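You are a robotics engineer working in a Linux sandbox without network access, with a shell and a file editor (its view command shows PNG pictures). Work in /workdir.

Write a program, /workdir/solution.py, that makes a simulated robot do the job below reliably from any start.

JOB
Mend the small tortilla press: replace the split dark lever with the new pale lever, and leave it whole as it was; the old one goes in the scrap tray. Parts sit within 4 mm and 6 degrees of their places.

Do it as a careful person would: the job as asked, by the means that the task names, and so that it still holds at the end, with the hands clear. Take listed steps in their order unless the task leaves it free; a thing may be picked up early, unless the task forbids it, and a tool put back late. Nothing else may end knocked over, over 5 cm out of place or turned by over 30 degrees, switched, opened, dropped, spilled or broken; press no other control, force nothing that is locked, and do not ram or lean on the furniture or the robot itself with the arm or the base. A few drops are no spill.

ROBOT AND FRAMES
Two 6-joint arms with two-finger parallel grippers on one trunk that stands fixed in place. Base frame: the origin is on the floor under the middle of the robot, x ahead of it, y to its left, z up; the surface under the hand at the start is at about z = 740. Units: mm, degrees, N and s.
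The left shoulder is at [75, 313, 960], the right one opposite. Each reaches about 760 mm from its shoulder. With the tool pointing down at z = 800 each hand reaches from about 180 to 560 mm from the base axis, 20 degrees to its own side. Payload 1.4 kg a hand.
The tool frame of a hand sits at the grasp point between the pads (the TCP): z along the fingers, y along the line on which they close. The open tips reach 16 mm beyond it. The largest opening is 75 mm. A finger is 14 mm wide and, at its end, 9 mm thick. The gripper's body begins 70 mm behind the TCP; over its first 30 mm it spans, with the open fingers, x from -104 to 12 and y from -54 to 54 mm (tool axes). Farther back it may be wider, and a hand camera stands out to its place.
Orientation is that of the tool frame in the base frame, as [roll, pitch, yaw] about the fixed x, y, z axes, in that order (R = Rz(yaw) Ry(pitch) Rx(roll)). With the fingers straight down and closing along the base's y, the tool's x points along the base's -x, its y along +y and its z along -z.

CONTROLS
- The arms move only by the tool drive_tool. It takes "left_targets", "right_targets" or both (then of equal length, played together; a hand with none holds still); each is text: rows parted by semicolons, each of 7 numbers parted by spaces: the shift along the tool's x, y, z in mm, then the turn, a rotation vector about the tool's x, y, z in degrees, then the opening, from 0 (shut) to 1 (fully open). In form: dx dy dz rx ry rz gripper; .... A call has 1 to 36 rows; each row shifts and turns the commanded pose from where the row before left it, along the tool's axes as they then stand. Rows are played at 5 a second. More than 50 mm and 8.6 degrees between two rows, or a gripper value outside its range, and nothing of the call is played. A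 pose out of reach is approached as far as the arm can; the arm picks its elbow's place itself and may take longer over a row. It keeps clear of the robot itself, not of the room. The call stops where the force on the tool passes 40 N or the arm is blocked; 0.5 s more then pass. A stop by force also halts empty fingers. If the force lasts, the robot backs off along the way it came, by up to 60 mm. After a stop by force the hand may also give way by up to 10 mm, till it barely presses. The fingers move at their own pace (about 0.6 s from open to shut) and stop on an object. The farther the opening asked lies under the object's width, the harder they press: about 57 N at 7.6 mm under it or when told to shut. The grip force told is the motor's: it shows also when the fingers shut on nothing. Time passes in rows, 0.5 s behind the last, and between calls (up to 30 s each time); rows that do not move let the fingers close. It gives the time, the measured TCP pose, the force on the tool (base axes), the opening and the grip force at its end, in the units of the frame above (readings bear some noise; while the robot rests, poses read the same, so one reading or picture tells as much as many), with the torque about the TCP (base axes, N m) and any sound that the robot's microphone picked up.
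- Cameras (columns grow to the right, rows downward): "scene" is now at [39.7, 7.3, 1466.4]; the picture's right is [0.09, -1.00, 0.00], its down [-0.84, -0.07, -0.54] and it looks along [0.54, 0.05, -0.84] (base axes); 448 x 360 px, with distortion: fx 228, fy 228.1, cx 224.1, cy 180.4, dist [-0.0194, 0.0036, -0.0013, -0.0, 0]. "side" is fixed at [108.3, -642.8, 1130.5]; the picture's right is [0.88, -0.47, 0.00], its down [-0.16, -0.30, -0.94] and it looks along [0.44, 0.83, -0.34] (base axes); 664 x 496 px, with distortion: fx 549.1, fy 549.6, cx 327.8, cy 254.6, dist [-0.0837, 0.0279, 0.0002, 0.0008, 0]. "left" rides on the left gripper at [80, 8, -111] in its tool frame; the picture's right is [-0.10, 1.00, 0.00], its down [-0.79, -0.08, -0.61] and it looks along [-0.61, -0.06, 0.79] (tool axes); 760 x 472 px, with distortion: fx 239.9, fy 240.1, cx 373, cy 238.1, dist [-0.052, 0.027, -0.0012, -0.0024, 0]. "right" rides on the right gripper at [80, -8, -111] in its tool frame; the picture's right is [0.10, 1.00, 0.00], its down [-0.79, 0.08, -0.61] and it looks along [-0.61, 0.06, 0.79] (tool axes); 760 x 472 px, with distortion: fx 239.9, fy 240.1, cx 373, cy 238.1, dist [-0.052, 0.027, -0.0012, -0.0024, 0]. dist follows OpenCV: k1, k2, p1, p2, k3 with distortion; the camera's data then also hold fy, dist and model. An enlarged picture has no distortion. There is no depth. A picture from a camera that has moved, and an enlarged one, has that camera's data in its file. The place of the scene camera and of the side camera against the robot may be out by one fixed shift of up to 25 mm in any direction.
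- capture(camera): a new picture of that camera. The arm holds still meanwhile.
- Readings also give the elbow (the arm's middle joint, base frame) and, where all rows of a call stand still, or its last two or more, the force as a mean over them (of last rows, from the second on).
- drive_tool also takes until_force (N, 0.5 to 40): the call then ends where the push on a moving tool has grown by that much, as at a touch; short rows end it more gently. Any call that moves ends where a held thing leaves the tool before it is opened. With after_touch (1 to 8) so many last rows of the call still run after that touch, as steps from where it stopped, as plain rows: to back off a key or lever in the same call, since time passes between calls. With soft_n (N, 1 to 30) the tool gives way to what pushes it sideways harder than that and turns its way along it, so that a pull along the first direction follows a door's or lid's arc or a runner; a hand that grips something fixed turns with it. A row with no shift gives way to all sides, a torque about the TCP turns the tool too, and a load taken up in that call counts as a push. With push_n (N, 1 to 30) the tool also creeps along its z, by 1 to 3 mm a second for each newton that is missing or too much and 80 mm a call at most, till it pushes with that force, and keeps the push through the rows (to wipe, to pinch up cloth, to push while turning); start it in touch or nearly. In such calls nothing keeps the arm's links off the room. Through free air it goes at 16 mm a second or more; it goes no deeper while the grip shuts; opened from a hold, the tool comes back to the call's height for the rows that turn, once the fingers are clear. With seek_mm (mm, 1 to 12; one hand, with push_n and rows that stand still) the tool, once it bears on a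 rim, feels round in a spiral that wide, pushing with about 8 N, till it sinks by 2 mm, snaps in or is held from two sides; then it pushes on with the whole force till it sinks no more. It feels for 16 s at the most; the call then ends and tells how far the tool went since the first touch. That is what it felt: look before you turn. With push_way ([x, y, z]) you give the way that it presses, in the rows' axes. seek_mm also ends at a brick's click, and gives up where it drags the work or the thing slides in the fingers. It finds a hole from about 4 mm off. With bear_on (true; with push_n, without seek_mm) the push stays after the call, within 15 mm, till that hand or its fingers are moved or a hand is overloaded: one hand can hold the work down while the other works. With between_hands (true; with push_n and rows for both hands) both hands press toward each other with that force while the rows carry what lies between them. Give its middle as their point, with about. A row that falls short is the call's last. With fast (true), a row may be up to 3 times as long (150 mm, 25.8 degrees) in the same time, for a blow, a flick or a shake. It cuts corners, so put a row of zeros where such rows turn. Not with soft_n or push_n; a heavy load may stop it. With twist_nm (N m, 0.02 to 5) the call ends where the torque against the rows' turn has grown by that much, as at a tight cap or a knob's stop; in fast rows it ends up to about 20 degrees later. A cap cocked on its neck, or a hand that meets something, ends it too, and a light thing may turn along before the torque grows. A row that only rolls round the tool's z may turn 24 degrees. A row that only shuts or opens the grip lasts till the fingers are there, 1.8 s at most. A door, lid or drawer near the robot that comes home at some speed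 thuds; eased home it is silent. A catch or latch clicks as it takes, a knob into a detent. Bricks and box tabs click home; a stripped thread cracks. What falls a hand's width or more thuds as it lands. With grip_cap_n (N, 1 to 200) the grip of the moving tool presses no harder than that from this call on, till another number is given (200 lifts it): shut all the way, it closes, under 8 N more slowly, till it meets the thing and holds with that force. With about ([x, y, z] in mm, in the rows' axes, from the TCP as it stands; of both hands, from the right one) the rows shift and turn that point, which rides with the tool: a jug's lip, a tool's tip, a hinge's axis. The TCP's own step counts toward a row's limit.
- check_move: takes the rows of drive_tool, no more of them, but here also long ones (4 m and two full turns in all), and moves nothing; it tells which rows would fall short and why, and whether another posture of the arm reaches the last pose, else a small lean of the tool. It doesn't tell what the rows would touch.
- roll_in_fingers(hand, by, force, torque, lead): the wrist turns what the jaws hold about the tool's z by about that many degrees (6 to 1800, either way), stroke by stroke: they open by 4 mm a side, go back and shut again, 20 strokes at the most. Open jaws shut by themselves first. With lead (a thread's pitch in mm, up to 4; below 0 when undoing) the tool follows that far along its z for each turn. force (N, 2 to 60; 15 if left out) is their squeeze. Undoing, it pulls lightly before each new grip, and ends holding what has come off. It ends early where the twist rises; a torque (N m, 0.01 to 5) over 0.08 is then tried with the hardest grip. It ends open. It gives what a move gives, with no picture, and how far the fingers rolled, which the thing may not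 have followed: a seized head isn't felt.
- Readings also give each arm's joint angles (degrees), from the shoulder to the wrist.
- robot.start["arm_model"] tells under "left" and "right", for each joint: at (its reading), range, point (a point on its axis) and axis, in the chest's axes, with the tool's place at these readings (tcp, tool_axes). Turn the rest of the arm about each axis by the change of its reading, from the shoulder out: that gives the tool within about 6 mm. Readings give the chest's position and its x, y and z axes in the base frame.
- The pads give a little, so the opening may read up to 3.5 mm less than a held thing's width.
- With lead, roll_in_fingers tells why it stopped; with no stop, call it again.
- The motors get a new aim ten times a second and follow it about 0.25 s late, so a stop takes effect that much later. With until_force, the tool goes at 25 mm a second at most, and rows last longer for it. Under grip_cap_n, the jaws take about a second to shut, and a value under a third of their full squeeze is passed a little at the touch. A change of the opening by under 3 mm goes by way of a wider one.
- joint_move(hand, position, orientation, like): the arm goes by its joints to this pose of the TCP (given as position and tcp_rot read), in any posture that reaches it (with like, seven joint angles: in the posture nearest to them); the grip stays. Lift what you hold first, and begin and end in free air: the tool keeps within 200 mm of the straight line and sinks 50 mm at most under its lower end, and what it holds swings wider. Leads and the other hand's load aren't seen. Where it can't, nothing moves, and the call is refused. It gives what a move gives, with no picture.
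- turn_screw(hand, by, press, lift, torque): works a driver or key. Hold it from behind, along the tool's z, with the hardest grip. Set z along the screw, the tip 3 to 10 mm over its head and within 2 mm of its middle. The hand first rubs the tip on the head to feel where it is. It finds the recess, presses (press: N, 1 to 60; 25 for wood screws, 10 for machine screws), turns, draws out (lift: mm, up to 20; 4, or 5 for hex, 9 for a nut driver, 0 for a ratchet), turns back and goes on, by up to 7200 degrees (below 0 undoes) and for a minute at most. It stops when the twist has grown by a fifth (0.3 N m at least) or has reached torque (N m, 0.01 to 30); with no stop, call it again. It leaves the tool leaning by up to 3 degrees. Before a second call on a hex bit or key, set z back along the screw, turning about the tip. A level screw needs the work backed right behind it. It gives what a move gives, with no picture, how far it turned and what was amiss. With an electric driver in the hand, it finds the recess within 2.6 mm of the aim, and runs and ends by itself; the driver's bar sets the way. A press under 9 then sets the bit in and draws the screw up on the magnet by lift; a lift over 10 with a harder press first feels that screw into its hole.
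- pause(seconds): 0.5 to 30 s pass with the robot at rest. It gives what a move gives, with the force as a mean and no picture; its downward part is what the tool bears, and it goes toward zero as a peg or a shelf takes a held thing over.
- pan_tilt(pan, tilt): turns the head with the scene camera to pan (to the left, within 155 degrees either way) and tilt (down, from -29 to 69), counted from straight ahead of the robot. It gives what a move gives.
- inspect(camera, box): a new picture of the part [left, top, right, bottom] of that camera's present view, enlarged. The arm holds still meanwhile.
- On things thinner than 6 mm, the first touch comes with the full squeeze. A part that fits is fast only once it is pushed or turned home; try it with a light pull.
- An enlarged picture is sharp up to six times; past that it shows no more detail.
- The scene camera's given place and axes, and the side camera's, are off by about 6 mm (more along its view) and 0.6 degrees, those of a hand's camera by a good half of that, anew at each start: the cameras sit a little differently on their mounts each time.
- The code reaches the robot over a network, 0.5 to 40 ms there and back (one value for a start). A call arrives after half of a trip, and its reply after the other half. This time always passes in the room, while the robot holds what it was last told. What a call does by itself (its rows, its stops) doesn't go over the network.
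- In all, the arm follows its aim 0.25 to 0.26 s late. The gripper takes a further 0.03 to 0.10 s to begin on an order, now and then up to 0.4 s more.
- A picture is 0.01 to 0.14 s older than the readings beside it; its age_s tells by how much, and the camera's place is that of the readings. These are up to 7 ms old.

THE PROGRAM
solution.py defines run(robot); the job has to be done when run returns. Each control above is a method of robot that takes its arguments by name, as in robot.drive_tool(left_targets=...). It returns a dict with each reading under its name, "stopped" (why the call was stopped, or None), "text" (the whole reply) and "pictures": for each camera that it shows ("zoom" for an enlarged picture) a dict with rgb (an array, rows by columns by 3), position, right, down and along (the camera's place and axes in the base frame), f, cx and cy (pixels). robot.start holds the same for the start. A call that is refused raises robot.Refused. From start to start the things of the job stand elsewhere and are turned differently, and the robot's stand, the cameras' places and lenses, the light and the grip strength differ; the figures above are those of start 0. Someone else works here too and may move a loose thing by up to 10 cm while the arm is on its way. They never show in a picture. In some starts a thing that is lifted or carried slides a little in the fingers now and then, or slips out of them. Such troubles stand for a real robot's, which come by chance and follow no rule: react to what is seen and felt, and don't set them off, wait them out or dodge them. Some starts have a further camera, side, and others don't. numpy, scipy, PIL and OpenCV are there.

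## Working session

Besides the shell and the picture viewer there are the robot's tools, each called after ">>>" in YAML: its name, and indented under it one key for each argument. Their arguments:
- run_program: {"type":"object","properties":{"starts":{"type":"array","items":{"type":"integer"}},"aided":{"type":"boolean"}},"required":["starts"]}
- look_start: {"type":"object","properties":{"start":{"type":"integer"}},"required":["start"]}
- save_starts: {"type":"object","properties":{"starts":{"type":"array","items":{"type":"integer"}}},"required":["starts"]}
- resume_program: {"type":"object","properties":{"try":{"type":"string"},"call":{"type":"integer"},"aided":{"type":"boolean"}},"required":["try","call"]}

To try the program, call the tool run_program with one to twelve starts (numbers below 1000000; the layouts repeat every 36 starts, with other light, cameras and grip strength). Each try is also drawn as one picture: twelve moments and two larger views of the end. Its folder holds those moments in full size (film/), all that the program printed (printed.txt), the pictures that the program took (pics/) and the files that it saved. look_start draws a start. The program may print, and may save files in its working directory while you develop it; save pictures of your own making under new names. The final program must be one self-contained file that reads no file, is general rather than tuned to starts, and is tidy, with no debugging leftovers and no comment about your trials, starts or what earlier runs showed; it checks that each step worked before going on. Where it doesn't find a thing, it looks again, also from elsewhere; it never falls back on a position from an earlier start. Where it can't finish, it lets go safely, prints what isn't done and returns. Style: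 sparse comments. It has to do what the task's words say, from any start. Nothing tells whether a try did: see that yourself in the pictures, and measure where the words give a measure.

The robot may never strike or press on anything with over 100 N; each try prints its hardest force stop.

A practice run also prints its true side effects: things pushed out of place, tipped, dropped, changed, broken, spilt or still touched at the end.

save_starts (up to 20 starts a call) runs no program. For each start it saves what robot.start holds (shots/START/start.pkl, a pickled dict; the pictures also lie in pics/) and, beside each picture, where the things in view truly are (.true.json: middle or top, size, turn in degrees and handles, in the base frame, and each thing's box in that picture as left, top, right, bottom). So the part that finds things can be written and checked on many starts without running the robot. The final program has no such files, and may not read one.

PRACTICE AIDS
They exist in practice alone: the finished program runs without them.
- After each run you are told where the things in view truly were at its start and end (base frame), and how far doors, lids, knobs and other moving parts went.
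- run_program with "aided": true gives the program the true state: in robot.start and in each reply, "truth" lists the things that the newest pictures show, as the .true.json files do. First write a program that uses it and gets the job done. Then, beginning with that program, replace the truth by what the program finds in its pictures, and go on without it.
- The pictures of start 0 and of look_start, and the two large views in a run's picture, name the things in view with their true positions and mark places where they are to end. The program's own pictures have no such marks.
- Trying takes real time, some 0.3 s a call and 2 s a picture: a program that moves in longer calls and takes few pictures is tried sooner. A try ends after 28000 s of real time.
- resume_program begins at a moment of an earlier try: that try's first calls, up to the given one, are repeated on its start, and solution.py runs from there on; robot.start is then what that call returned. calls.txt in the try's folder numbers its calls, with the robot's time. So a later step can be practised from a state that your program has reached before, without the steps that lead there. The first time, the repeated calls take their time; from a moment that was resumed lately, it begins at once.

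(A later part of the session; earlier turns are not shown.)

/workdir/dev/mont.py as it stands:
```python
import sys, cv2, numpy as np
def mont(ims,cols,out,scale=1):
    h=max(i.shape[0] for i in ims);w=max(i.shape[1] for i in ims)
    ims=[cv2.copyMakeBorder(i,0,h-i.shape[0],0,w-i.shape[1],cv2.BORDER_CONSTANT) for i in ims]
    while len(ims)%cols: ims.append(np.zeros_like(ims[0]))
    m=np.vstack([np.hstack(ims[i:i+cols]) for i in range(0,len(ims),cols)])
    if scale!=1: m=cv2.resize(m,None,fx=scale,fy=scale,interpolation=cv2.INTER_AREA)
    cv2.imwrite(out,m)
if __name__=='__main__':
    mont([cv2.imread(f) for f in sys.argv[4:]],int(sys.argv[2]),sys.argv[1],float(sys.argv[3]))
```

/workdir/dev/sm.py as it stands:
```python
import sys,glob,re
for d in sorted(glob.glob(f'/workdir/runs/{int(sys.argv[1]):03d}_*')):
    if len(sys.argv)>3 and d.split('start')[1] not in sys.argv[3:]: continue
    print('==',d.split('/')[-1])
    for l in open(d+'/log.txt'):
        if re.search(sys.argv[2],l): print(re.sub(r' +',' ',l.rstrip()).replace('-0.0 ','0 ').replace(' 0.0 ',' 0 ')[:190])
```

>>> run_program:
  starts: [56,41]
  aided: true

```text
start 56: the program ran to its end; ended at 105 s after 39 calls; force stops 0; side effects: none; picture: runs/033_start56/film.png
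truly, at the start (base frame, mm): small tortilla press middle [371.0, 204.0, 798.0], turned -147.0 degrees; new pale lever middle [397.0, -60.0, 754.0], turned -9.0 degrees; red-knobbed pivot pin middle [467.0, 276.0, 838.0], turned -147.0 degrees; split dark lever middle [358.0, 195.0, 838.0], turned -147.0 degrees; mend tray top [362.0, -200.0, 744.0], turned -90.0 degrees; small tortilla press lid middle [376.0, 210.0, 797.0], turned to -0.0 degrees (shut 0.0, open 105.0); scrap tray middle [362.0, -200.0, 757.0], turned -90.0 degrees; leaflet middle [703.0, 70.0, 873.0], turned -85.0 degrees
truly, at the end (base frame, mm): small tortilla press middle [371.0, 204.0, 798.0], turned -147.0 degrees; new pale lever middle [358.0, 15.0, 754.0], turned 19.0 degrees; red-knobbed pivot pin middle [467.0, 276.0, 838.0], turned -147.0 degrees; split dark lever middle [358.0, 195.0, 838.0], turned -147.0 degrees; mend tray top [362.0, -200.0, 744.0], turned -90.0 degrees; small tortilla press lid middle [376.0, 210.0, 797.0], turned to -0.0 degrees (shut 0.0, open 105.0); scrap tray middle [362.0, -200.0, 757.0], turned -90.0 degrees
truly, parts that move: small tortilla press lid turns from 0 (shut) to 105 (open) degrees: -0 at the start, -0 to -0 on the way, -0 at the end
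side False -> False;

start 41: the program ran to its end; ended at 136 s after 51 calls; force stops 0; side effects: none; picture: runs/033_start41/film.png
truly, at the start (base frame, mm): small tortilla press middle [525.0, 35.0, 798.0], turned -64.0 degrees; new pale lever middle [562.0, -180.0, 754.0], turned -4.0 degrees; red-knobbed pivot pin middle [465.0, 140.0, 838.0], turned -64.0 degrees; split dark lever middle [531.0, 21.0, 838.0], turned -64.0 degrees; mend tray top [562.0, -300.0, 744.0], turned -90.0 degrees; small tortilla press lid middle [519.0, 42.0, 797.0], turned to -0.0 degrees (shut 0.0, open 105.0); scrap tray middle [562.0, -300.0, 757.0], turned -90.0 degrees
truly, at the end (base frame, mm): small tortilla press middle [525.0, 35.0, 798.0], turned -64.0 degrees; new pale lever middle [433.0, -68.0, 754.0], turned 132.0 degrees; red-knobbed pivot pin middle [465.0, 140.0, 838.0], turned -64.0 degrees; split dark lever middle [531.0, 21.0, 838.0], turned -64.0 degrees; mend tray top [562.0, -300.0, 744.0], turned -90.0 degrees; scrap tray middle [562.0, -300.0, 757.0], turned -90.0 degrees
truly, parts that move: small tortilla press lid turns from 0 (shut) to 105 (open) degrees: -0 at the start, -0 to -0 on the way, -0 at the end
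t65 grasp the pale lever isn't where it was
side False -> False;
```

```bash
cd /workdir/dev; python3 sm.py 033 'snap|hole' | cut -c1-130; python3 -c "
import cv2,glob
from mont import mont
mont([cv2.imread(f) for f in sorted(glob.glob('/workdir/runs/033_*/s0*.jpg'))],3,'/tmp/m.png',0.55)"
```

```text
== 033_start41
 10 6 hole -0.000 False
 77 27 hole 0.001 False
 118 43 snap 1 [399.2 -87.6 769.2] [-12.3, -6.6, 15.4] 27.2 [415.0, -83.0, 762.0]
 120 46 snap 2 [401.7 -85.7 775.9] [-0.1, -1.3, 1.6] 38.1 [433.0, -68.0, 754.0]
 124 48 snap 3 [ 374.9 -108.1 825.1] [1.8, 2.6, -7.4] 38.1 [433.0, -68.0, 754.0]
 132 51 hole 0.002 False
== 033_start56
 13 6 hole 0.013 False
 89 31 snap 1 [349.1 -33.3 764.9] [-6.0, -3.3, 7.7] 27.3 [365.0, -1.0, 760.0]
 91 34 snap 2 [349.2 -31.5 769.2] [1.0, -0.1, -0.5] 37.8 [358.0, 15.0, 754.0]
 96 36 snap 3 [362.3 -63.3 819.8] [-1.1, 2.7, -5.9] 38.0 [358.0, 15.0, 754.0]
 101 39 hole -0.003 False
```

View /tmp/m.png

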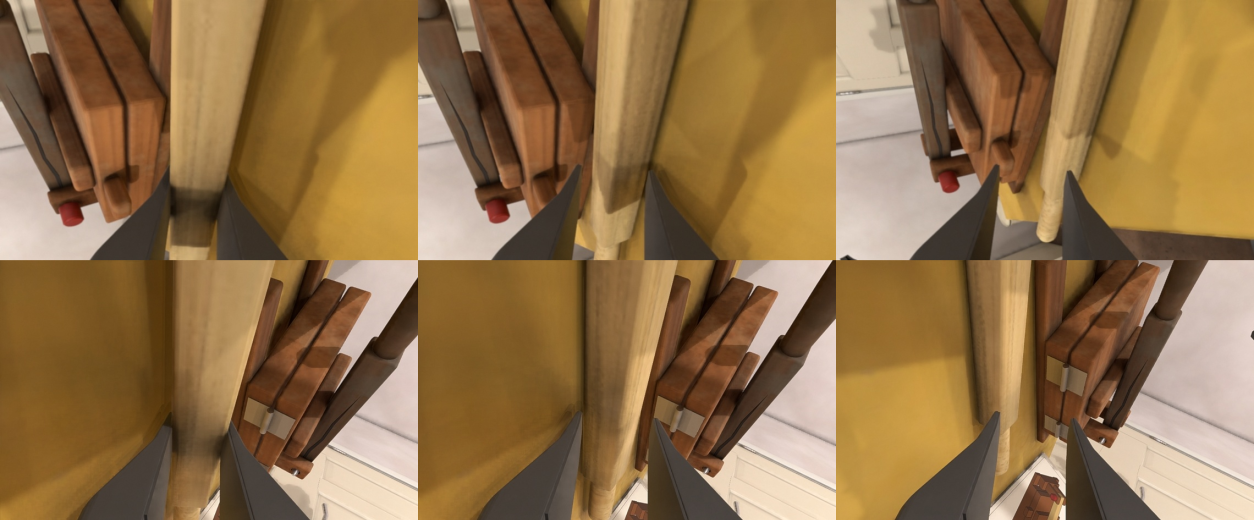

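```bash
cd /workdir/dev; wc -l geo.py kin.py shapes.py vision.py arm.py room.py plan.py job.py; cat mk.sh; cat job.py
```

```text
   57 geo.py
   43 kin.py
  123 shapes.py
  279 vision.py
  206 arm.py
  156 room.py
  190 plan.py
  504 job.py
 1558 total
cd /workdir/dev; python3 build.py geo.py kin.py shapes.py vision.py arm.py room.py plan.py job.py $@ && cd .. && python3 -c "import solution"
from plan import *


# ---------------------------------------------------------------- the job

KNOB_GRIPS = np.array([grip((0, -58 - 1.5 * i, 7 + 1.6 * i), 90, 45 - 5 * i) for i in range(4)])
KNOB = np.array([0.0, -45.5, 0.0])
LID_GRIP = grip((112, -112, -36), 90, 40)
CHEEK_HOLE = np.array([0.0, -24.0, 0.0])
DRAWN = 56.4
CLEAR = 54.3
LOOSE = 58.8
HOME = 2.5
LEVER_ENDS = np.array([[-16, 0, 14], [287, 0, 0]])
TRAY_CORNERS = np.array([[x, y, 35] for x in (-180, 180) for y in (-40, 40)])


def resting_pin(out):
    """The pin's pose on the press when it is left that far out and sags in its hole."""
    sag = np.interp(out, [0, 25, 45, 54, 60], [0, 1.5, 4, 6.2, 8])
    return about(X, sag, CHEEK_HOLE) @ frame(-Y * out - CHEEK_HOLE)


class Job:
    def __init__(self, robot):
        self.left, self.right = self.arms = Arm(robot, "left"), Arm(robot, "right")
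        self.room = Room(robot)
        self.calibrated, self.pulled, self.checked = set(), False, False

    # ---- getting about

    def travel(self, arm, goal):
        arm.swing(route(self.room, arm, goal))

    def rise(self, arm, up):
        arm.glide(vantage(self.room, arm, arm.pose, 0, up), step=7)

    def let_go(self, arm):
        if arm.opening < arm.width:
            arm.fingers(min(arm.width + 10, OPEN))
        arm.fingers(gape(self.room, arm.pose))
        self.rise(arm, 40)

    def park(self, arm):
        side = 1 if arm is self.left else -1
        rest = grip((250, side * 480, 980), side * 43, 20)
        if arm.miss(rest) > 50:
            self.travel(arm, rest)

    def take_turn(self, arm):
        self.park(self.right if arm is self.left else self.left)

    # ---- seeing

    def survey(self):
        for arm in self.arms:
            self.park(arm)
        before = self.room.at.get("press")
        self.room.survey()
        if before is not None and norm((self.room.at["press"] - before)[:3, 3]) > 25:
            self.calibrated.clear()
        for arm in (self.right, self.left):
            if arm not in self.calibrated:
                self.calibrate(arm)

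    def calibrate(self, arm):
        """Matches the arm's readings to the room by a look at the press."""
        room = self.room
        self.take_turn(arm)
        arm.bias, arm.shift = np.zeros(6), np.zeros(3)
        middle = apply(room.at["press"], [110, 0, 0])
        for swerve, back in ((0, 70), (-30, 90), (30, 50)):
            spot = grip(middle, heading(middle - BASE[arm.hand]) + swerve, 12)
            reachable = [b for b in range(back, 300, 15) if arm.leeway(frame(Z * 80 + b * inward(arm, spot)) @ spot) > 15]
            self.travel(arm, frame(Z * 80 + reachable[0] * inward(arm, spot)) @ spot)
            arm.relax()
            arm.learn_mount()
            view = arm.look()
            fits = []
            for tilt in grid(0, 0, 0, (4, 4), (4, 4), 0)[[4, 1, 3, 5, 7]]:
                T = nudge(room.at["press"], PRESS.middle, tilt)
                for offsets, count in ((grid((60, 4), (60, 4), 0, 0, 0, (9, 3)), 5), (grid((8, 2), (8, 2), 0, 0, 0, 0), 2)):
                    T, share = locate(view, "press", T, offsets, [20, 20, 20, 5, 5, 5], {"old": T, "pin": T}, count)
                fits.append((T, share))
                if share > 0.72:
                    break
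            T, share = max(fits, key=lambda fit: fit[1])
            if share > 0.62:
                arm.learn_pose(room.at["press"] @ inv(T) @ arm.pose)
                self.calibrated.add(arm)
                arm.origin = (arm.pose - arm.read)[:3, 3]
                room.at["robot"] = frame(np.mean([known.origin for known in self.calibrated], 0))
                return
        raise Trouble(f"the {arm.hand} hand doesn't see the press")

    def in_sight(self, arm):
        return {**self.room.things(), **({arm.load: arm.pose @ arm.hold} if arm.load else {})}

    def see_load(self, arm, view):
        """Measures how the lever lies in the fingers. Tells whether the picture showed it."""
        if not 22 < arm.width < 32:
            raise Trouble(f"the {WORDS[arm.load]} has left the fingers")
        held, tool = arm.pose @ arm.hold, inv(arm.hold)
        T, share = locate(view, arm.load, held, grid((30, 2), 0, (4, 4), 0, (12, 3), 0), [15, 1, 3, 1, 8, 1],
                          self.room.things(), centre=tool[:3, 3])
        slid = (inv(T) @ arm.pose - tool)[0, 3]
        end_below_camera = tool[0, 0] < 0 and tool[0, 3] < 85
        if share > 0.5:
            arm.hold = inv(arm.pose) @ T @ frame(X * slid * (not end_below_camera and abs(slid) < 11))
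        return share > 0.5

    def see(self, arm, name, view=None):
        """Finds a thing again from the hand. Tells how far off it was."""
        room, view = self.room, view or arm.look()
        if arm.load:
            self.see_load(arm, view)
        before = room.at[name]
        tilt = 2 if name == "press" else 6 if before[2, 3] > HEIGHT[name] + 12 else 1
        T, share = locate(view, name, before, grid((24, 2), (15, 3), (7, 7), 0, 0, (3, 1.5)), [12, 12, 8, tilt, tilt, 3],
                          self.in_sight(arm))
        if share < 0.56 or share + colour_match(view, name, T[None])[0] < 0.78 or not room.ends_agree(view, name, T):
            raise Trouble(f"the {WORDS[name]} isn't where it was")
        if name == "press":
            flat = about(Z, heading(T[:, 0]), (*T[:2, 3], HEIGHT[name]))
            arm.learn_pose(flat @ inv(T) @ arm.pose)
            view.pose, T = arm.pose @ arm.mount, flat
        room.move(name, T)
        marks = [ORIGIN, X * 100]
        return np.linalg.norm(apply(T, marks) - apply(before, marks), axis=1).max()

    def see_pin(self, view):
        room = self.room
        T, share = locate(view, "pin", room.at["pin"], grid(0, (63, 1.5), 0, 0, 0, 0), [0.7, 8, 0.3, 1, 0, 3],
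                          room.things(), centre=apply(inv(room.on_press("pin")), CHEEK_HOLE))
        if share < 0.38 or view.odds_at("pin", apply(T, [KNOB]))[0] < 0.5:
            raise Trouble("the pin isn't to be seen in its hole")
        room.at["pin"] = T
        room.at["pin"] = room.at["press"] @ resting_pin(self.pin_out())

    def see_slot(self, arm, view):
        """Measures the press and the lever in its slot."""
        room = self.room
        moved = self.see(arm, "press", view)
        for name in filter(room.in_slot, ("old", "new")):
            T, share = locate(view, name, room.at[name], grid((14, 1), 0, 0, 0, 0, (4, 2)), [5, 1.5, 1, 0.5, 1, 1.5],
                              room.things(), centre=ORIGIN)
            if share < 0.45:
                del room.at[name]
                raise Trouble(f"the {WORDS[name]} isn't between the cheeks")
            room.at[name] = T
        return moved

    # ---- the press

    def too_far(self):
        room = self.room
        return room.in_slot("old") and room.at["press"][0, 3] > 500 and seating_costs(room, self.left, "old").min() > 4.5

    def pull_closer(self):
        """Slides the press a little toward the robot by the grip of its lid."""
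        arm, room = self.left, self.room
        self.take_turn(arm)
        arm.opening = AJAR
        self.travel(arm, frame(Z * 40) @ room.at["press"] @ LID_GRIP)
        arm.relax()
        if self.see(arm, "press") > 15:
            return
        arm.glide(room.at["press"] @ LID_GRIP, step=6)
        arm.settle(room.at["press"] @ LID_GRIP, 1.5)
        arm.fingers(0, grip_cap_n=200)
        if not 22 < arm.width < 30:
            raise Trouble("the fingers missed the lid's grip")
        self.pulled, held = True, inv(arm.pose) @ room.at["press"]
        goal = frame(-33 * room.at["press"][:3, 1]) @ arm.pose
        arm.glide(goal, step=3)
        arm.settle(goal, 4, 3)
        room.move("press", arm.pose @ held)
        self.let_go(arm)
        self.see(arm, "press")

    # ---- the pin

    def pin_out(self):
        return apply(inv(self.room.on_press("pin")), CHEEK_HOLE)[1] - CHEEK_HOLE[1]

    def check_pivot(self):
        """Measures from above how far the pin is out and where the lever lies between the cheeks."""
        arm, room = self.left, self.room
        self.take_turn(arm)
        arm.opening = AJAR
        for _ in range(3):
            out = self.pin_out()
            above = pivot_viewpoint(room, arm, out)
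            if arm.miss(above) > 12:
                self.travel(arm, above)
                arm.relax()
            view = arm.look()
            moved = self.see_slot(arm, view)
            self.see_pin(view)
            if moved < 20 and abs(self.pin_out() - out) < 4:
                break
        if room.in_slot("new"):
            room.on_side = self.pin_out() > 24 and hole_on_top(view, room.at["new"])
        self.checked = True

    def at_knob(self):
        return self.room.at["press"] @ frame(apply(self.room.on_press("pin"), KNOB) - KNOB)

    def grasp_knob(self):
        arm, room = self.left, self.room
        tools = np.array([self.at_knob(), *room.at["press"] @ frame([ORIGIN, -Y * DRAWN])])[:, None] @ KNOB_GRIPS
        room_left = np.minimum(arm.leeway(tools), clearance(room, arm, tools, arm.balls(), ("press", "pin", "old", "new")))
        sight = past_trunk(arm, tools[0], apply(room.at["press"], [[0, 0, -50], [0, 0, -90]])).sum(1)
        hold = KNOB_GRIPS[room.varied(np.minimum(room_left.min(0), 14) + 3 * sight, 0.5).argmax()]
        self.travel(arm, frame(Z * 30) @ self.at_knob() @ hold)
        arm.relax()
        if self.see(arm, "press") > 15:
            raise Trouble("the press was moved")
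        arm.glide(self.at_knob() @ hold, step=6)
        for _ in range(3):
            for _ in range(3):
                arm.settle(self.at_knob() @ hold)
                self.see(arm, "press")
                if arm.miss(self.at_knob() @ hold) < 1.7:
                    break
            arm.fingers(0, grip_cap_n=22)
            if 20 < arm.width < 26:
                return hold
            hold = frame((0, -1.5, 1.5) if arm.width > 26 else (0, 2, -1.5)) @ hold
            arm.fingers(AJAR)
        raise Trouble("the fingers missed the pin's knob")

    def slide_pin(self, stops):
        """Takes the knob and moves it along the hole, stop by stop. Where the tip catches, it is aimed a little aside."""
        arm, room = self.left, self.room
        self.checked = False
        hold = self.grasp_knob()
        level = frame(KNOB, (inv(room.on_press("pin")) @ hold)[:3, :3])
        knob = apply(inv(arm.pose) @ room.at["pin"], KNOB) * [1, 0, 1]
        aims = [ORIGIN, 2.5 * X, -2.5 * X, 2 * Z, -2 * Z]

        def move(out, within, tries):
            goal = room.at["press"] @ nudge(frame(), CHEEK_HOLE, np.r_[0, 0, -0.3, aims[0]]) @ frame(-Y * out) @ level @ frame(-knob)
            arm.glide(goal, step=2.5)
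            arm.settle(goal, within, tries)
            room.at["pin"] = room.at["press"] @ frame(Y * (apply(inv(room.at["press"]) @ arm.pose, knob) - KNOB)[1])
            if self.dragged(arm):
                raise Trouble("the pin takes the press along")
            return arm.miss(goal) < 5

        for out in stops:
            while not (move(out, 0.7, 12) if out == DRAWN else move(out, 1.5, 3)):
                del aims[0]
                if not aims or out > self.pin_out():
                    raise Trouble("the pin sticks")
                move(min(self.pin_out() + 3, DRAWN), 1.5, 3)
        room.at["pin"] = room.at["press"] @ resting_pin(self.pin_out())
        self.let_go(arm)

    def dragged(self, arm):
        press = self.room.at["press"]
        T, share = locate(arm.look(), "press", press, grid((6, 2), (20, 2), 0, 0, 0, (4, 2)), [4, 8, 3, 1, 1, 3],
                          self.room.things())
        return share > 0.56 and norm(T[:3, 3] - press[:3, 3]) > 5

    def draw_pin(self):
        self.slide_pin([out for out in (14, 34) if out > self.pin_out() + 5] + [DRAWN])

    def drive_pin(self):
        """Pushes the pin into the far cheek and then, with a fresh grip on the knob, home."""
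        out = self.pin_out()
        self.slide_pin([out] + [stop for stop in ((42, 30, 20, 12) if out > 24 else (10, -2)) if stop < out - 4])

    # ---- the levers

    def lever_seated(self):
        room = self.room
        return room.in_slot("new") and not room.on_side and abs(room.on_press("new")[0, 3]) < (1.3 if self.pin_out() > 24 else 3)

    def see_lever(self, arm, name):
        return self.see_slot(arm, arm.look()) if self.room.in_slot(name) else self.see(arm, name)

    def grasp(self, arm, name, hold):
        room = self.room
        self.take_turn(arm)
        arm.opening = gape(room, room.at[name] @ hold)
        self.travel(arm, viewpoint(room, arm, room.at[name] @ hold, apply(room.at[name], LEVER_ENDS)))
        arm.relax()
        if self.see_lever(arm, name) > 30:
            return False
        arm.opening = gape(room, room.at[name] @ hold)
        self.travel(arm, frame(Z * 32) @ room.at[name] @ hold)
        arm.relax()
        if self.see_lever(arm, name) > 15:
            return False
        arm.glide(room.at[name] @ hold, step=7)
        arm.settle(room.at[name] @ hold, 0.9 if room.in_slot(name) else 1.5)
        if arm.miss(room.at[name] @ hold) > 7:
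            raise Trouble(f"the hand doesn't get to the {WORDS[name]}")
        arm.fingers(0, grip_cap_n=200)
        if not 21 < arm.width < 30:
            raise Trouble(f"the fingers missed the {WORDS[name]}")
        seen = inv(room.at.pop(name)) @ arm.pose
        arm.load = name
        arm.hold = inv(grip(seen[:3, 3] * [1, 0, 1], 180 * (hold[0, 0] > 0), np.degrees(np.arccos(-seen[2, 2]))))
        return True

    def release(self, arm):
        room, name = self.room, arm.load
        room.at[name], arm.load = arm.pose @ arm.hold, None
        if room.in_slot(name):
            room.at[name] = room.at["press"] @ frame(room.on_press(name)[:3, 3] * [1, 0.5, 0])
            self.checked = False
        self.let_go(arm)

    def lift(self, arm):
        """Lifts the lever till its end is clear of the cheeks, or else puts it back."""
        low, hold = arm.pose, arm.hold
        arm.glide(frame(Z * 40) @ low, step=5)
        if arm.miss(frame(Z * 40) @ low) > 10:
            arm.settle(frame(Z * 40) @ low, 7, 4)
        if not self.see_load(arm, arm.look()) or (arm.pose @ arm.hold - low @ hold)[2, 3] < 22:
            name, arm.hold = arm.load, hold
            arm.glide(low, step=5)
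            self.release(arm)
            raise Trouble(f"the {WORDS[name]} doesn't come up")

    def lay(self, arm, place):
        self.travel(arm, frame(Z * 40) @ place @ inv(arm.hold))
        self.see_load(arm, arm.look())
        goal = frame(Z * 1.5) @ place @ inv(arm.hold)
        arm.glide(frame(Z * 30) @ goal, goal, step=7)
        arm.settle(goal, 2.5, 3)
        name = arm.load
        self.release(arm)
        self.room.at[name] = place

    def tip_over(self, arm, place):
        """Stands the lever on an edge, leaning past its balance, and draws the fingers out from under it."""
        self.travel(arm, frame(Z * 40) @ place @ inv(arm.hold))
        self.see_load(arm, arm.look())
        arm.glide(*frame([Z * 30, -Z * 7]) @ place @ inv(arm.hold), step=4)
        arm.relax()
        arm.load = None
        arm.fingers(SNUG)
        away = unit(place[:3, 2] * [1, 1, 0])
        arm.glide(*frame([away * 30 + Z * 5, away * 35 + Z * 50]) @ arm.pose, step=4)
        self.survey()

    def drag(self, arm, place):
        goal = frame(Z * 2) @ place @ inv(arm.hold)
        arm.glide(frame(Z * 3) @ arm.pose, goal, step=4)
        self.release(arm)

    def scrap(self, arm, place):
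        room = self.room
        within = inv(room.at["tray"]) @ place
        for _ in range(3):
            self.travel(arm, viewpoint(room, arm, room.at["tray"] @ within @ inv(arm.hold), apply(room.at["tray"], TRAY_CORNERS)))
            if self.see(arm, "tray") < 25:
                break
        self.lay(arm, room.at["tray"] @ within)

    def bring(self, arm, place, within):
        """Brings the held lever to a pose on the press, by sight."""
        room = self.room
        for _ in range(4):
            arm.settle(room.at["press"] @ place @ inv(arm.hold), 0.8 * min(within), 8)
            moved = self.see(arm, "press")
            off = np.abs(inv(room.at["press"]) @ arm.pose @ arm.hold - place)[:3, 3]
            if moved > 7 or off.max() > 14:
                raise Trouble("something is in the lever's way")
            if (off < within).all():
                break

    def seat(self, arm):
        """Slides the lever in between the cheeks: askew, one corner first, then across and straight."""
        room = self.room

        def tool(place):
            return room.at["press"] @ place @ inv(arm.hold)

        side = max(open_sides(room), key=lambda s: arm.leeway(tool(slot_mouth(s))))
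        for _ in range(3):
            self.travel(arm, vantage(room, arm, tool(slot_mouth(side)), 25, 50))
            arm.relax()
            if self.see(arm, "press") < 15:
                break
        arm.glide(tool(frame((6, 0, 25)) @ slot_mouth(side)), tool(slot_mouth(side)), step=5)
        for deeper in (-1, -5, 2.5):
            self.bring(arm, slot_mouth(side), [2, 2, 3])
            corner_in = tool(at_slot(17 + deeper, -4 * side, 3, 16 * side))
            arm.glide(corner_in, step=3)
            arm.settle(corner_in, 1.2, 4)
            arm.glide(*(tool(at_slot(x + deeper, y * side, 3, yaw * side))
                        for x, y, yaw in ((17, 3.5, 16), (12, 3, 9), (4, 1.5, 5))), step=1.5)
            self.see(arm, "press")
            x, y, _ = apply(inv(room.at["press"]) @ arm.pose @ arm.hold, -16 * X)
            if x < 12.5 + min(deeper, 0) and abs(y) < 2.6:
                break
            arm.glide(tool(slot_mouth(side)), step=4)
        else:
            raise Trouble("the lever doesn't go between the cheeks")
        arm.glide(tool(at_slot(-5, 0, 2)), tool(frame(Z)), step=3)
        self.bring(arm, frame(Z), [0.8, 1.8, 2.5])
        self.release(arm)

    def align(self):
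        """Slides the lever along the slot till its hole is in line with the pin."""
        room = self.room
        shift = frame(-room.at["press"][:3, 0] * room.on_press("new")[0, 3])
        costs = np.array([grip_costs(room, arm, "new", room.at["new"][None])[0] for arm in self.arms])
        a, g = np.unravel_index(costs.argmin(), costs.shape)
        arm = self.arms[a]
        if self.grasp(arm, "new", GRIPS[g]):
            arm.relax()
            goal = shift @ arm.pose
            arm.glide(goal, step=2)
            arm.settle(goal, 0.6)
            self.release(arm)

    def move_lever(self, name):
        arm, hold, place, kind = plan_move(self.room, self.arms, name)
        if not self.grasp(arm, name, hold):
            return
        if kind == "drag":
            return self.drag(arm, place)
        self.lift(arm)
        if kind == "relay":
            self.lay(arm, place)
        elif name == "old":
            self.scrap(arm, place)
        elif self.room.on_side:
            self.tip_over(arm, place)
        else:
            self.seat(arm)

    # ---- the whole

    def left_to_do(self):
        states = {"the dark lever isn't seen in the scrap tray": self.room.in_tray("old"),
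                  "the pale lever isn't seen in its place": self.checked and self.lever_seated(),
                  "the pin isn't seen to be home": self.checked and self.pin_out() <= HOME}
        return [words for words, done in states.items() if not done]

    def step(self):
        room = self.room
        if not self.pulled and self.too_far():
            self.pull_closer()
        elif not self.checked:
            self.check_pivot()
        elif self.lever_seated() and room.in_tray("old"):
            self.drive_pin()
        elif not CLEAR < self.pin_out() < LOOSE and not self.lever_seated():
            self.draw_pin()
        elif room.in_slot("new") and not room.on_side and not self.lever_seated():
            self.align()
        else:
            self.move_lever("new" if room.in_tray("old") else "old")

    def recover(self):
        """Empties the hands without dropping anything."""
        room = self.room
        for arm in self.arms:
            with suppress(Trouble):
                arm.relax()
            if arm.load and not 22 < arm.width < 32:
                arm.load = None
            if arm.load:
                self.rise(arm, 50)
                places, cramped = free_places(room, arm.load)
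                tools = places @ inv(arm.hold)
                gap = clearance(room, arm, tools, gripper_balls(SNUG), ("table",))
                cost = (cramped + np.maximum(16 - gap, 0) + np.maximum(15 - arm.leeway(tools), 0)
                        + np.abs(np.nan_to_num(arm.joints_for(tools)) - arm.q).max(1) / 30)
                self.lay(arm, places[cost.argmin()])
            elif arm.pose[2, 3] < HEIGHT["press"] + 60:
                self.let_go(arm)

    def work(self):
        """Steps on till a fresh look shows the job done. After a setback it looks at everything anew."""
        room, unsure = self.room, True
        for _ in range(80):
            try:
                if unsure:
                    self.recover()
                    self.survey()
                    if not self.left_to_do():
                        return print("Done: the pale lever is pinned in the press and the dark one lies in the scrap tray.")
                self.step()
                unsure = not self.left_to_do()
            except (Trouble, room.robot.Refused) as trouble:
                print(f"Setback: {trouble}.")
                room.setbacks, unsure, self.checked = room.setbacks + 1, True, False
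                if room.setbacks > 11:
                    break
        for action in (self.recover, self.recover, self.survey):
            with suppress(Trouble, room.robot.Refused):
                action()
        print("Not done:", "; ".join(self.left_to_do()) + ".")


def run(robot):
    Job(robot).work()
```

```bash
cd /workdir/dev; cat plan.py
```

```text
from room import *


# ---------------------------------------------------------------- planning

def lever_grips():
    """Tool poses in the lever's frame, and what each costs."""
    poses, costs = [], []
    for x in (5, 62, 80, 120, 160, 190, 262):
        for toward in (0, 180):
            for pitch in (0, 10, 17, 24, 30, 35, 40, 45) if 60 < x < 170 else (0, 15, 30):
                T = grip((x, 0, 8), toward, pitch)
                if LEVER.distance(apply(T, [84, 0, -117])) > 29:
                    poses.append(T)
                    costs.append(abs(x - BALANCE) / 50 + abs(pitch - 20) / 40 + max(pitch - 30, 0) / 8)
    return np.array(poses), np.array(costs)


GRIPS, GRIP_COST = lever_grips()
ONLY_DRAGS = np.abs(GRIPS[:, 0, 3] - BALANCE) > 60
SEATING_COST = np.where(GRIPS[:, 0, 3] > 70, 7, 0.8 * (GRIPS[:, 0, 0] > 0))
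TIPPING_COST = np.where(GRIPS[:, 2, 2] > -0.9, np.inf, 0)
TIPPED = 58.0
AJAR, SNUG = 54.0, 38.0


def clearance(room, arm, poses, balls, without=()):
    return np.minimum(room.clearance(poses, balls, without), arm.trunk_gap(poses))


def gape(room, T):
    """The widest opening for which the fingers have room at T."""
    widths = np.linspace(AJAR, SNUG, 5)
    gaps = np.array([room.clearance(T, gripper_balls(width), ("old", "new", "pin", "table")) for width in widths])
    return widths[np.argmax(gaps >= min(6, gaps[-1] - 0.5))]


def grip_costs(room, arm, name, places):
    """For each place of the lever and each grip, how awkward it is; infinite where it can't be done."""
    tools = places[:, None] @ GRIPS
    leeway = np.minimum(arm.leeway(tools), arm.leeway(frame(Z * 40) @ tools) + 4)
    gap = np.zeros(leeway.shape)
    gap[leeway > 3] = clearance(room, arm, tools[leeway > 3], gripper_balls(SNUG), (name, "table"))
    cost = (GRIP_COST + np.maximum(22 - leeway, 0) ** 2 / 60 + np.maximum(16 - gap, 0) ** 2 / 100
            + 2 * np.maximum(7 - leeway, 0) + np.maximum(5 - gap, 0))
    return np.where((leeway > 3) & (gap > -1), cost, np.inf)


def free_places(room, name):
    """Places on the table where the lever could be laid, and how cramped each is."""
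    spots = REGION[::3, ::4].reshape(-1, 3) + Z * 14
    spots = spots[(room.inside_table(spots) > 30) & (room.clearance(frame(spots), np.zeros((1, 4)), (name, "table")) > 26)]
    places = (about(Z, np.arange(0, 360, 10.0), spots[:, None]) @ frame(-X * BALANCE)).reshape(-1, 4, 4)
    support = room.inside_table(spread(places, LEVER_SPINE[[2, 10]])).min(1)
    places, support = places[support > 16], support[support > 16]
    column = np.vstack([LEVER_BALLS + [0, 0, up, -1] for up in (0, 42, 84)])
    gap = room.clearance(places, column, (name, "table"))
    cramped = np.maximum(45 - gap, 0) ** 2 / 250 + np.maximum(45 - support, 0) ** 2 / 300
    return places[gap > 12], cramped[gap > 12]


def at_slot(x, y, z, yaw=0.0):
    """The lever's pose on the press, by the middle of its square end."""
    return about(Z, yaw, (x, y, z)) @ frame(X * 16)


def slot_mouth(side):
    return at_slot(29, -4 * side, 3, 16 * side)


def open_sides(room):
    """The sides to which the lever's handle has room to swing on its way into the slot."""
    mouths = room.at["press"] @ [slot_mouth(-1), slot_mouth(1)]
    gaps = room.clearance(mouths, LEVER_BALLS, ("press", "pin", "old", "new", "table"))
    return np.array([-1, 1])[gaps >= min(20, gaps.max())]


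def seating_costs(room, arm, name):
    costs = grip_costs(room, arm, name, room.at["press"] @ [frame(), *map(slot_mouth, open_sides(room))])
    return np.maximum(costs[:1], costs[1:].min(0)) + SEATING_COST


def destination(room, arms, name):
    """Where the lever may end, and what each arm's grips cost there."""
    if name == "old":
        goals = room.at["tray"] @ about(Z, [0, 180], Z * 18) @ frame(-LEVER.middle)
        costs = [grip_costs(room, arm, name, goals) for arm in arms]
    elif room.on_side:
        places, cramped = free_places(room, name)
        goals = (frame(Z * 4) @ places @ about(X, [[-TIPPED], [TIPPED]])).reshape(-1, 4, 4)
        wrist_gap = room.clearance(goals[:, None] @ GRIPS, np.array([[*WRIST - Z * 25, 55]]), ("robot", name))
        extra = TIPPING_COST + np.tile(cramped, 2)[:, None] + np.maximum(10 - wrist_gap, 0) / 2
        costs = [grip_costs(room, arm, name, goals) + extra for arm in arms]
    else:
        goals, costs = room.at["press"][None], [seating_costs(room, arm, name) for arm in arms]
    return goals, np.where(ONLY_DRAGS, np.inf, costs)


def plan_move(room, arms, name):
    """The arm, grip and place for the lever's next move: to a goal, or to where a new grip can take it on."""
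    take = np.array([grip_costs(room, arm, name, room.at[name][None]) for arm in arms])
    goals, give = destination(room, arms, name)
    cost, places = take + give, goals
    if cost.min() > 5:
        stops, cramped = free_places(room, name)
        there = np.array([grip_costs(room, arm, name, stops) for arm in arms])
        onward = (there + give.min(1, keepdims=True)).min((0, 2))
        freed = np.minimum(onward, there[..., ~ONLY_DRAGS].min((0, 2)) + give.min() + 4)
        way = np.linalg.norm(spread(stops, LEVER_SPINE) - apply(room.at[name], LEVER_SPINE), axis=2).mean(1)
        later = np.where(ONLY_DRAGS, np.where(way < 70, freed + 4, np.inf)[:, None], onward[:, None])
        cost = np.concatenate([cost, take + there + later + (cramped + way / 300 + 2)[:, None]], 1)
        places = np.concatenate([goals, stops])
    if not np.isfinite(cost.min()):
        raise Trouble(f"no way found to move the {WORDS[name]}")
    a, p, g = np.unravel_index(room.varied(cost, 0.25).argmin(), cost.shape)
    return arms[a], GRIPS[g], places[p], "goal" if p < len(goals) else "drag" if ONLY_DRAGS[g] else "relay"


def inward(arm, T):
    return unit((BASE[arm.hand] - T[:3, 3]) * [1, 1, 0])


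def vantage(room, arm, T, back, up):
    """The reachable, clear pose nearest to T drawn back toward its camera's side and raised."""
    changes = grid((60, 20), (60, 20), (45, 15), 0, 0, 0)[:, :3]
    changes = changes[(changes[:, 1] >= 0) & (changes[:, 2] >= -0.35 * up)]
    poses = frame((changes + [back, 0, up]) @ [unit(T[:3, 0] * [1, 1, 0]), inward(arm, T), Z]) @ T
    cost = (np.linalg.norm(changes * [1, 1.5, 1], axis=1) + 30 * np.maximum(6 - arm.leeway(poses), 0)
            + 20 * np.maximum(12 - clearance(room, arm, poses, arm.balls()), 0))
    return poses[cost.argmin()]


def past_trunk(arm, poses, marks):
    """For each pose of the hand and each mark, whether the robot's own trunk leaves the camera's view free."""
    eyes = (poses @ arm.mount)[:, None, :3, 3]
    rays, ledge = marks - eyes, ROBOT_EDGE + arm.origin - eyes
    return (ledge[..., 0] < -10) | (ledge[..., 0] * rays[..., 2] > ledge[..., 2] * (rays[..., 0] - 15))


def blur(arm, poses, marks):
    """For each pose of the hand and each mark, how far off and how flat the camera sees it."""
    cameras = poses @ arm.mount
    rays = marks - cameras[:, None, :3, 3]
    right, down = np.moveaxis(unit(rays @ cameras[:, :3, :3])[..., :2], -1, 0)
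    seen = (np.abs(right) < 0.72) & (down > -0.55) & (down < np.where(np.abs(right) > 0.5, 0.1, -0.12))
    return np.where(seen & past_trunk(arm, poses, marks), (rays ** 2).sum(2) / np.maximum(-rays[..., 2], 1), 1200)


def easiest(room, arm, poses, cost):
    return poses[np.argmin(room.varied(cost, 12) + 40 * np.maximum(8 - arm.leeway(poses), 0)
                           + 30 * np.maximum(16 - clearance(room, arm, poses, arm.balls()), 0))]


def viewpoint(room, arm, T, marks):
    """A pose above T from which the hand's camera looks steeply down on one of the marks."""
    changes = grid((160, 40), (80, 40), (35, 35), 0, (15, 15), (60, 30))
    way = unit(T[:3, 0] * [1, 1, 0])
    places = T[:3, 3] + (changes[:, :3] + Z * 90) @ [way, np.cross(Z, way), Z]
    poses = about(Z, changes[:, 5], places) @ frame(ORIGIN, T[:3, :3]) @ about(Y, changes[:, 4])
    return easiest(room, arm, poses, 0.25 * blur(arm, poses, marks).min(1) + 0.7 * np.abs(changes[:, 3:]).sum(1)
                   + 0.5 * np.linalg.norm(places - T[:3, 3], axis=1))


def pivot_viewpoint(room, arm, out):
    """A pose from which the hand's camera looks down on the lever's end and on the pin, that far out."""
    changes = grid((60, 20), (20, 20), (20, 20), (15, 15), (30, 15), (75, 15))
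    cameras = changes[:, :3] + [-45, -25 - 0.6 * out, 173]
    poses = (room.at["press"] @ about(Z, changes[:, 5], cameras) @ grip(ORIGIN, 0)
             @ frame(ORIGIN, turn(changes[:, 3:] * [1, 1, 0])) @ frame(-arm.mount[:3, 3]))
    marks = apply(room.at["press"], [[-16, 0, 14], [0, -50 - out, 0]])
    return easiest(room, arm, poses, blur(arm, poses, marks).max(1) / 3 + np.abs(changes) @ [0.6, 1, 0.8, 1.5, 1, 0.4])


def route(room, arm, goal):
    """Joint positions to pass so that the gripper and its load keep clear of things."""
    def detours(T):
        q = arm.joints_for(frame([up * Z + back * inward(arm, T) for up in (0, 30, 70, 120) for back in (0, 50, 120)]) @ T)
        return q[((q > LOW + 1) & (q < HIGH - 1)).all(1)]

    end = arm.joints_for(goal)
    if np.isnan(end).any():
        raise Trouble(f"a place is out of the {arm.hand} hand's reach")
    ways = np.array([[arm.q, a, b, end] for a in [arm.q, *detours(arm.pose)] for b in [end, *detours(goal)]])
    samples = np.concatenate([np.linspace(ways[:, i], ways[:, i + 1], n, axis=1) for i, n in enumerate((6, 22, 6))], 1)
    gaps = clearance(room, arm, arm.pose_at(samples), arm.balls())
    steps = np.abs(np.diff(samples, axis=1) * JOINT_PACE).max(2)
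    best = (steps * (1 + np.maximum(28 - gaps[:, 1:], 0) ** 2 / 40 + 100 * (gaps[:, 1:] < 2))).sum(1).argmin()
    if gaps[best].min() < min(2, gaps[best, 0] - 1, gaps[best, -1] - 1):
        raise Trouble(f"no clear way for the {arm.hand} hand")
    return ways[best, 1:]
```

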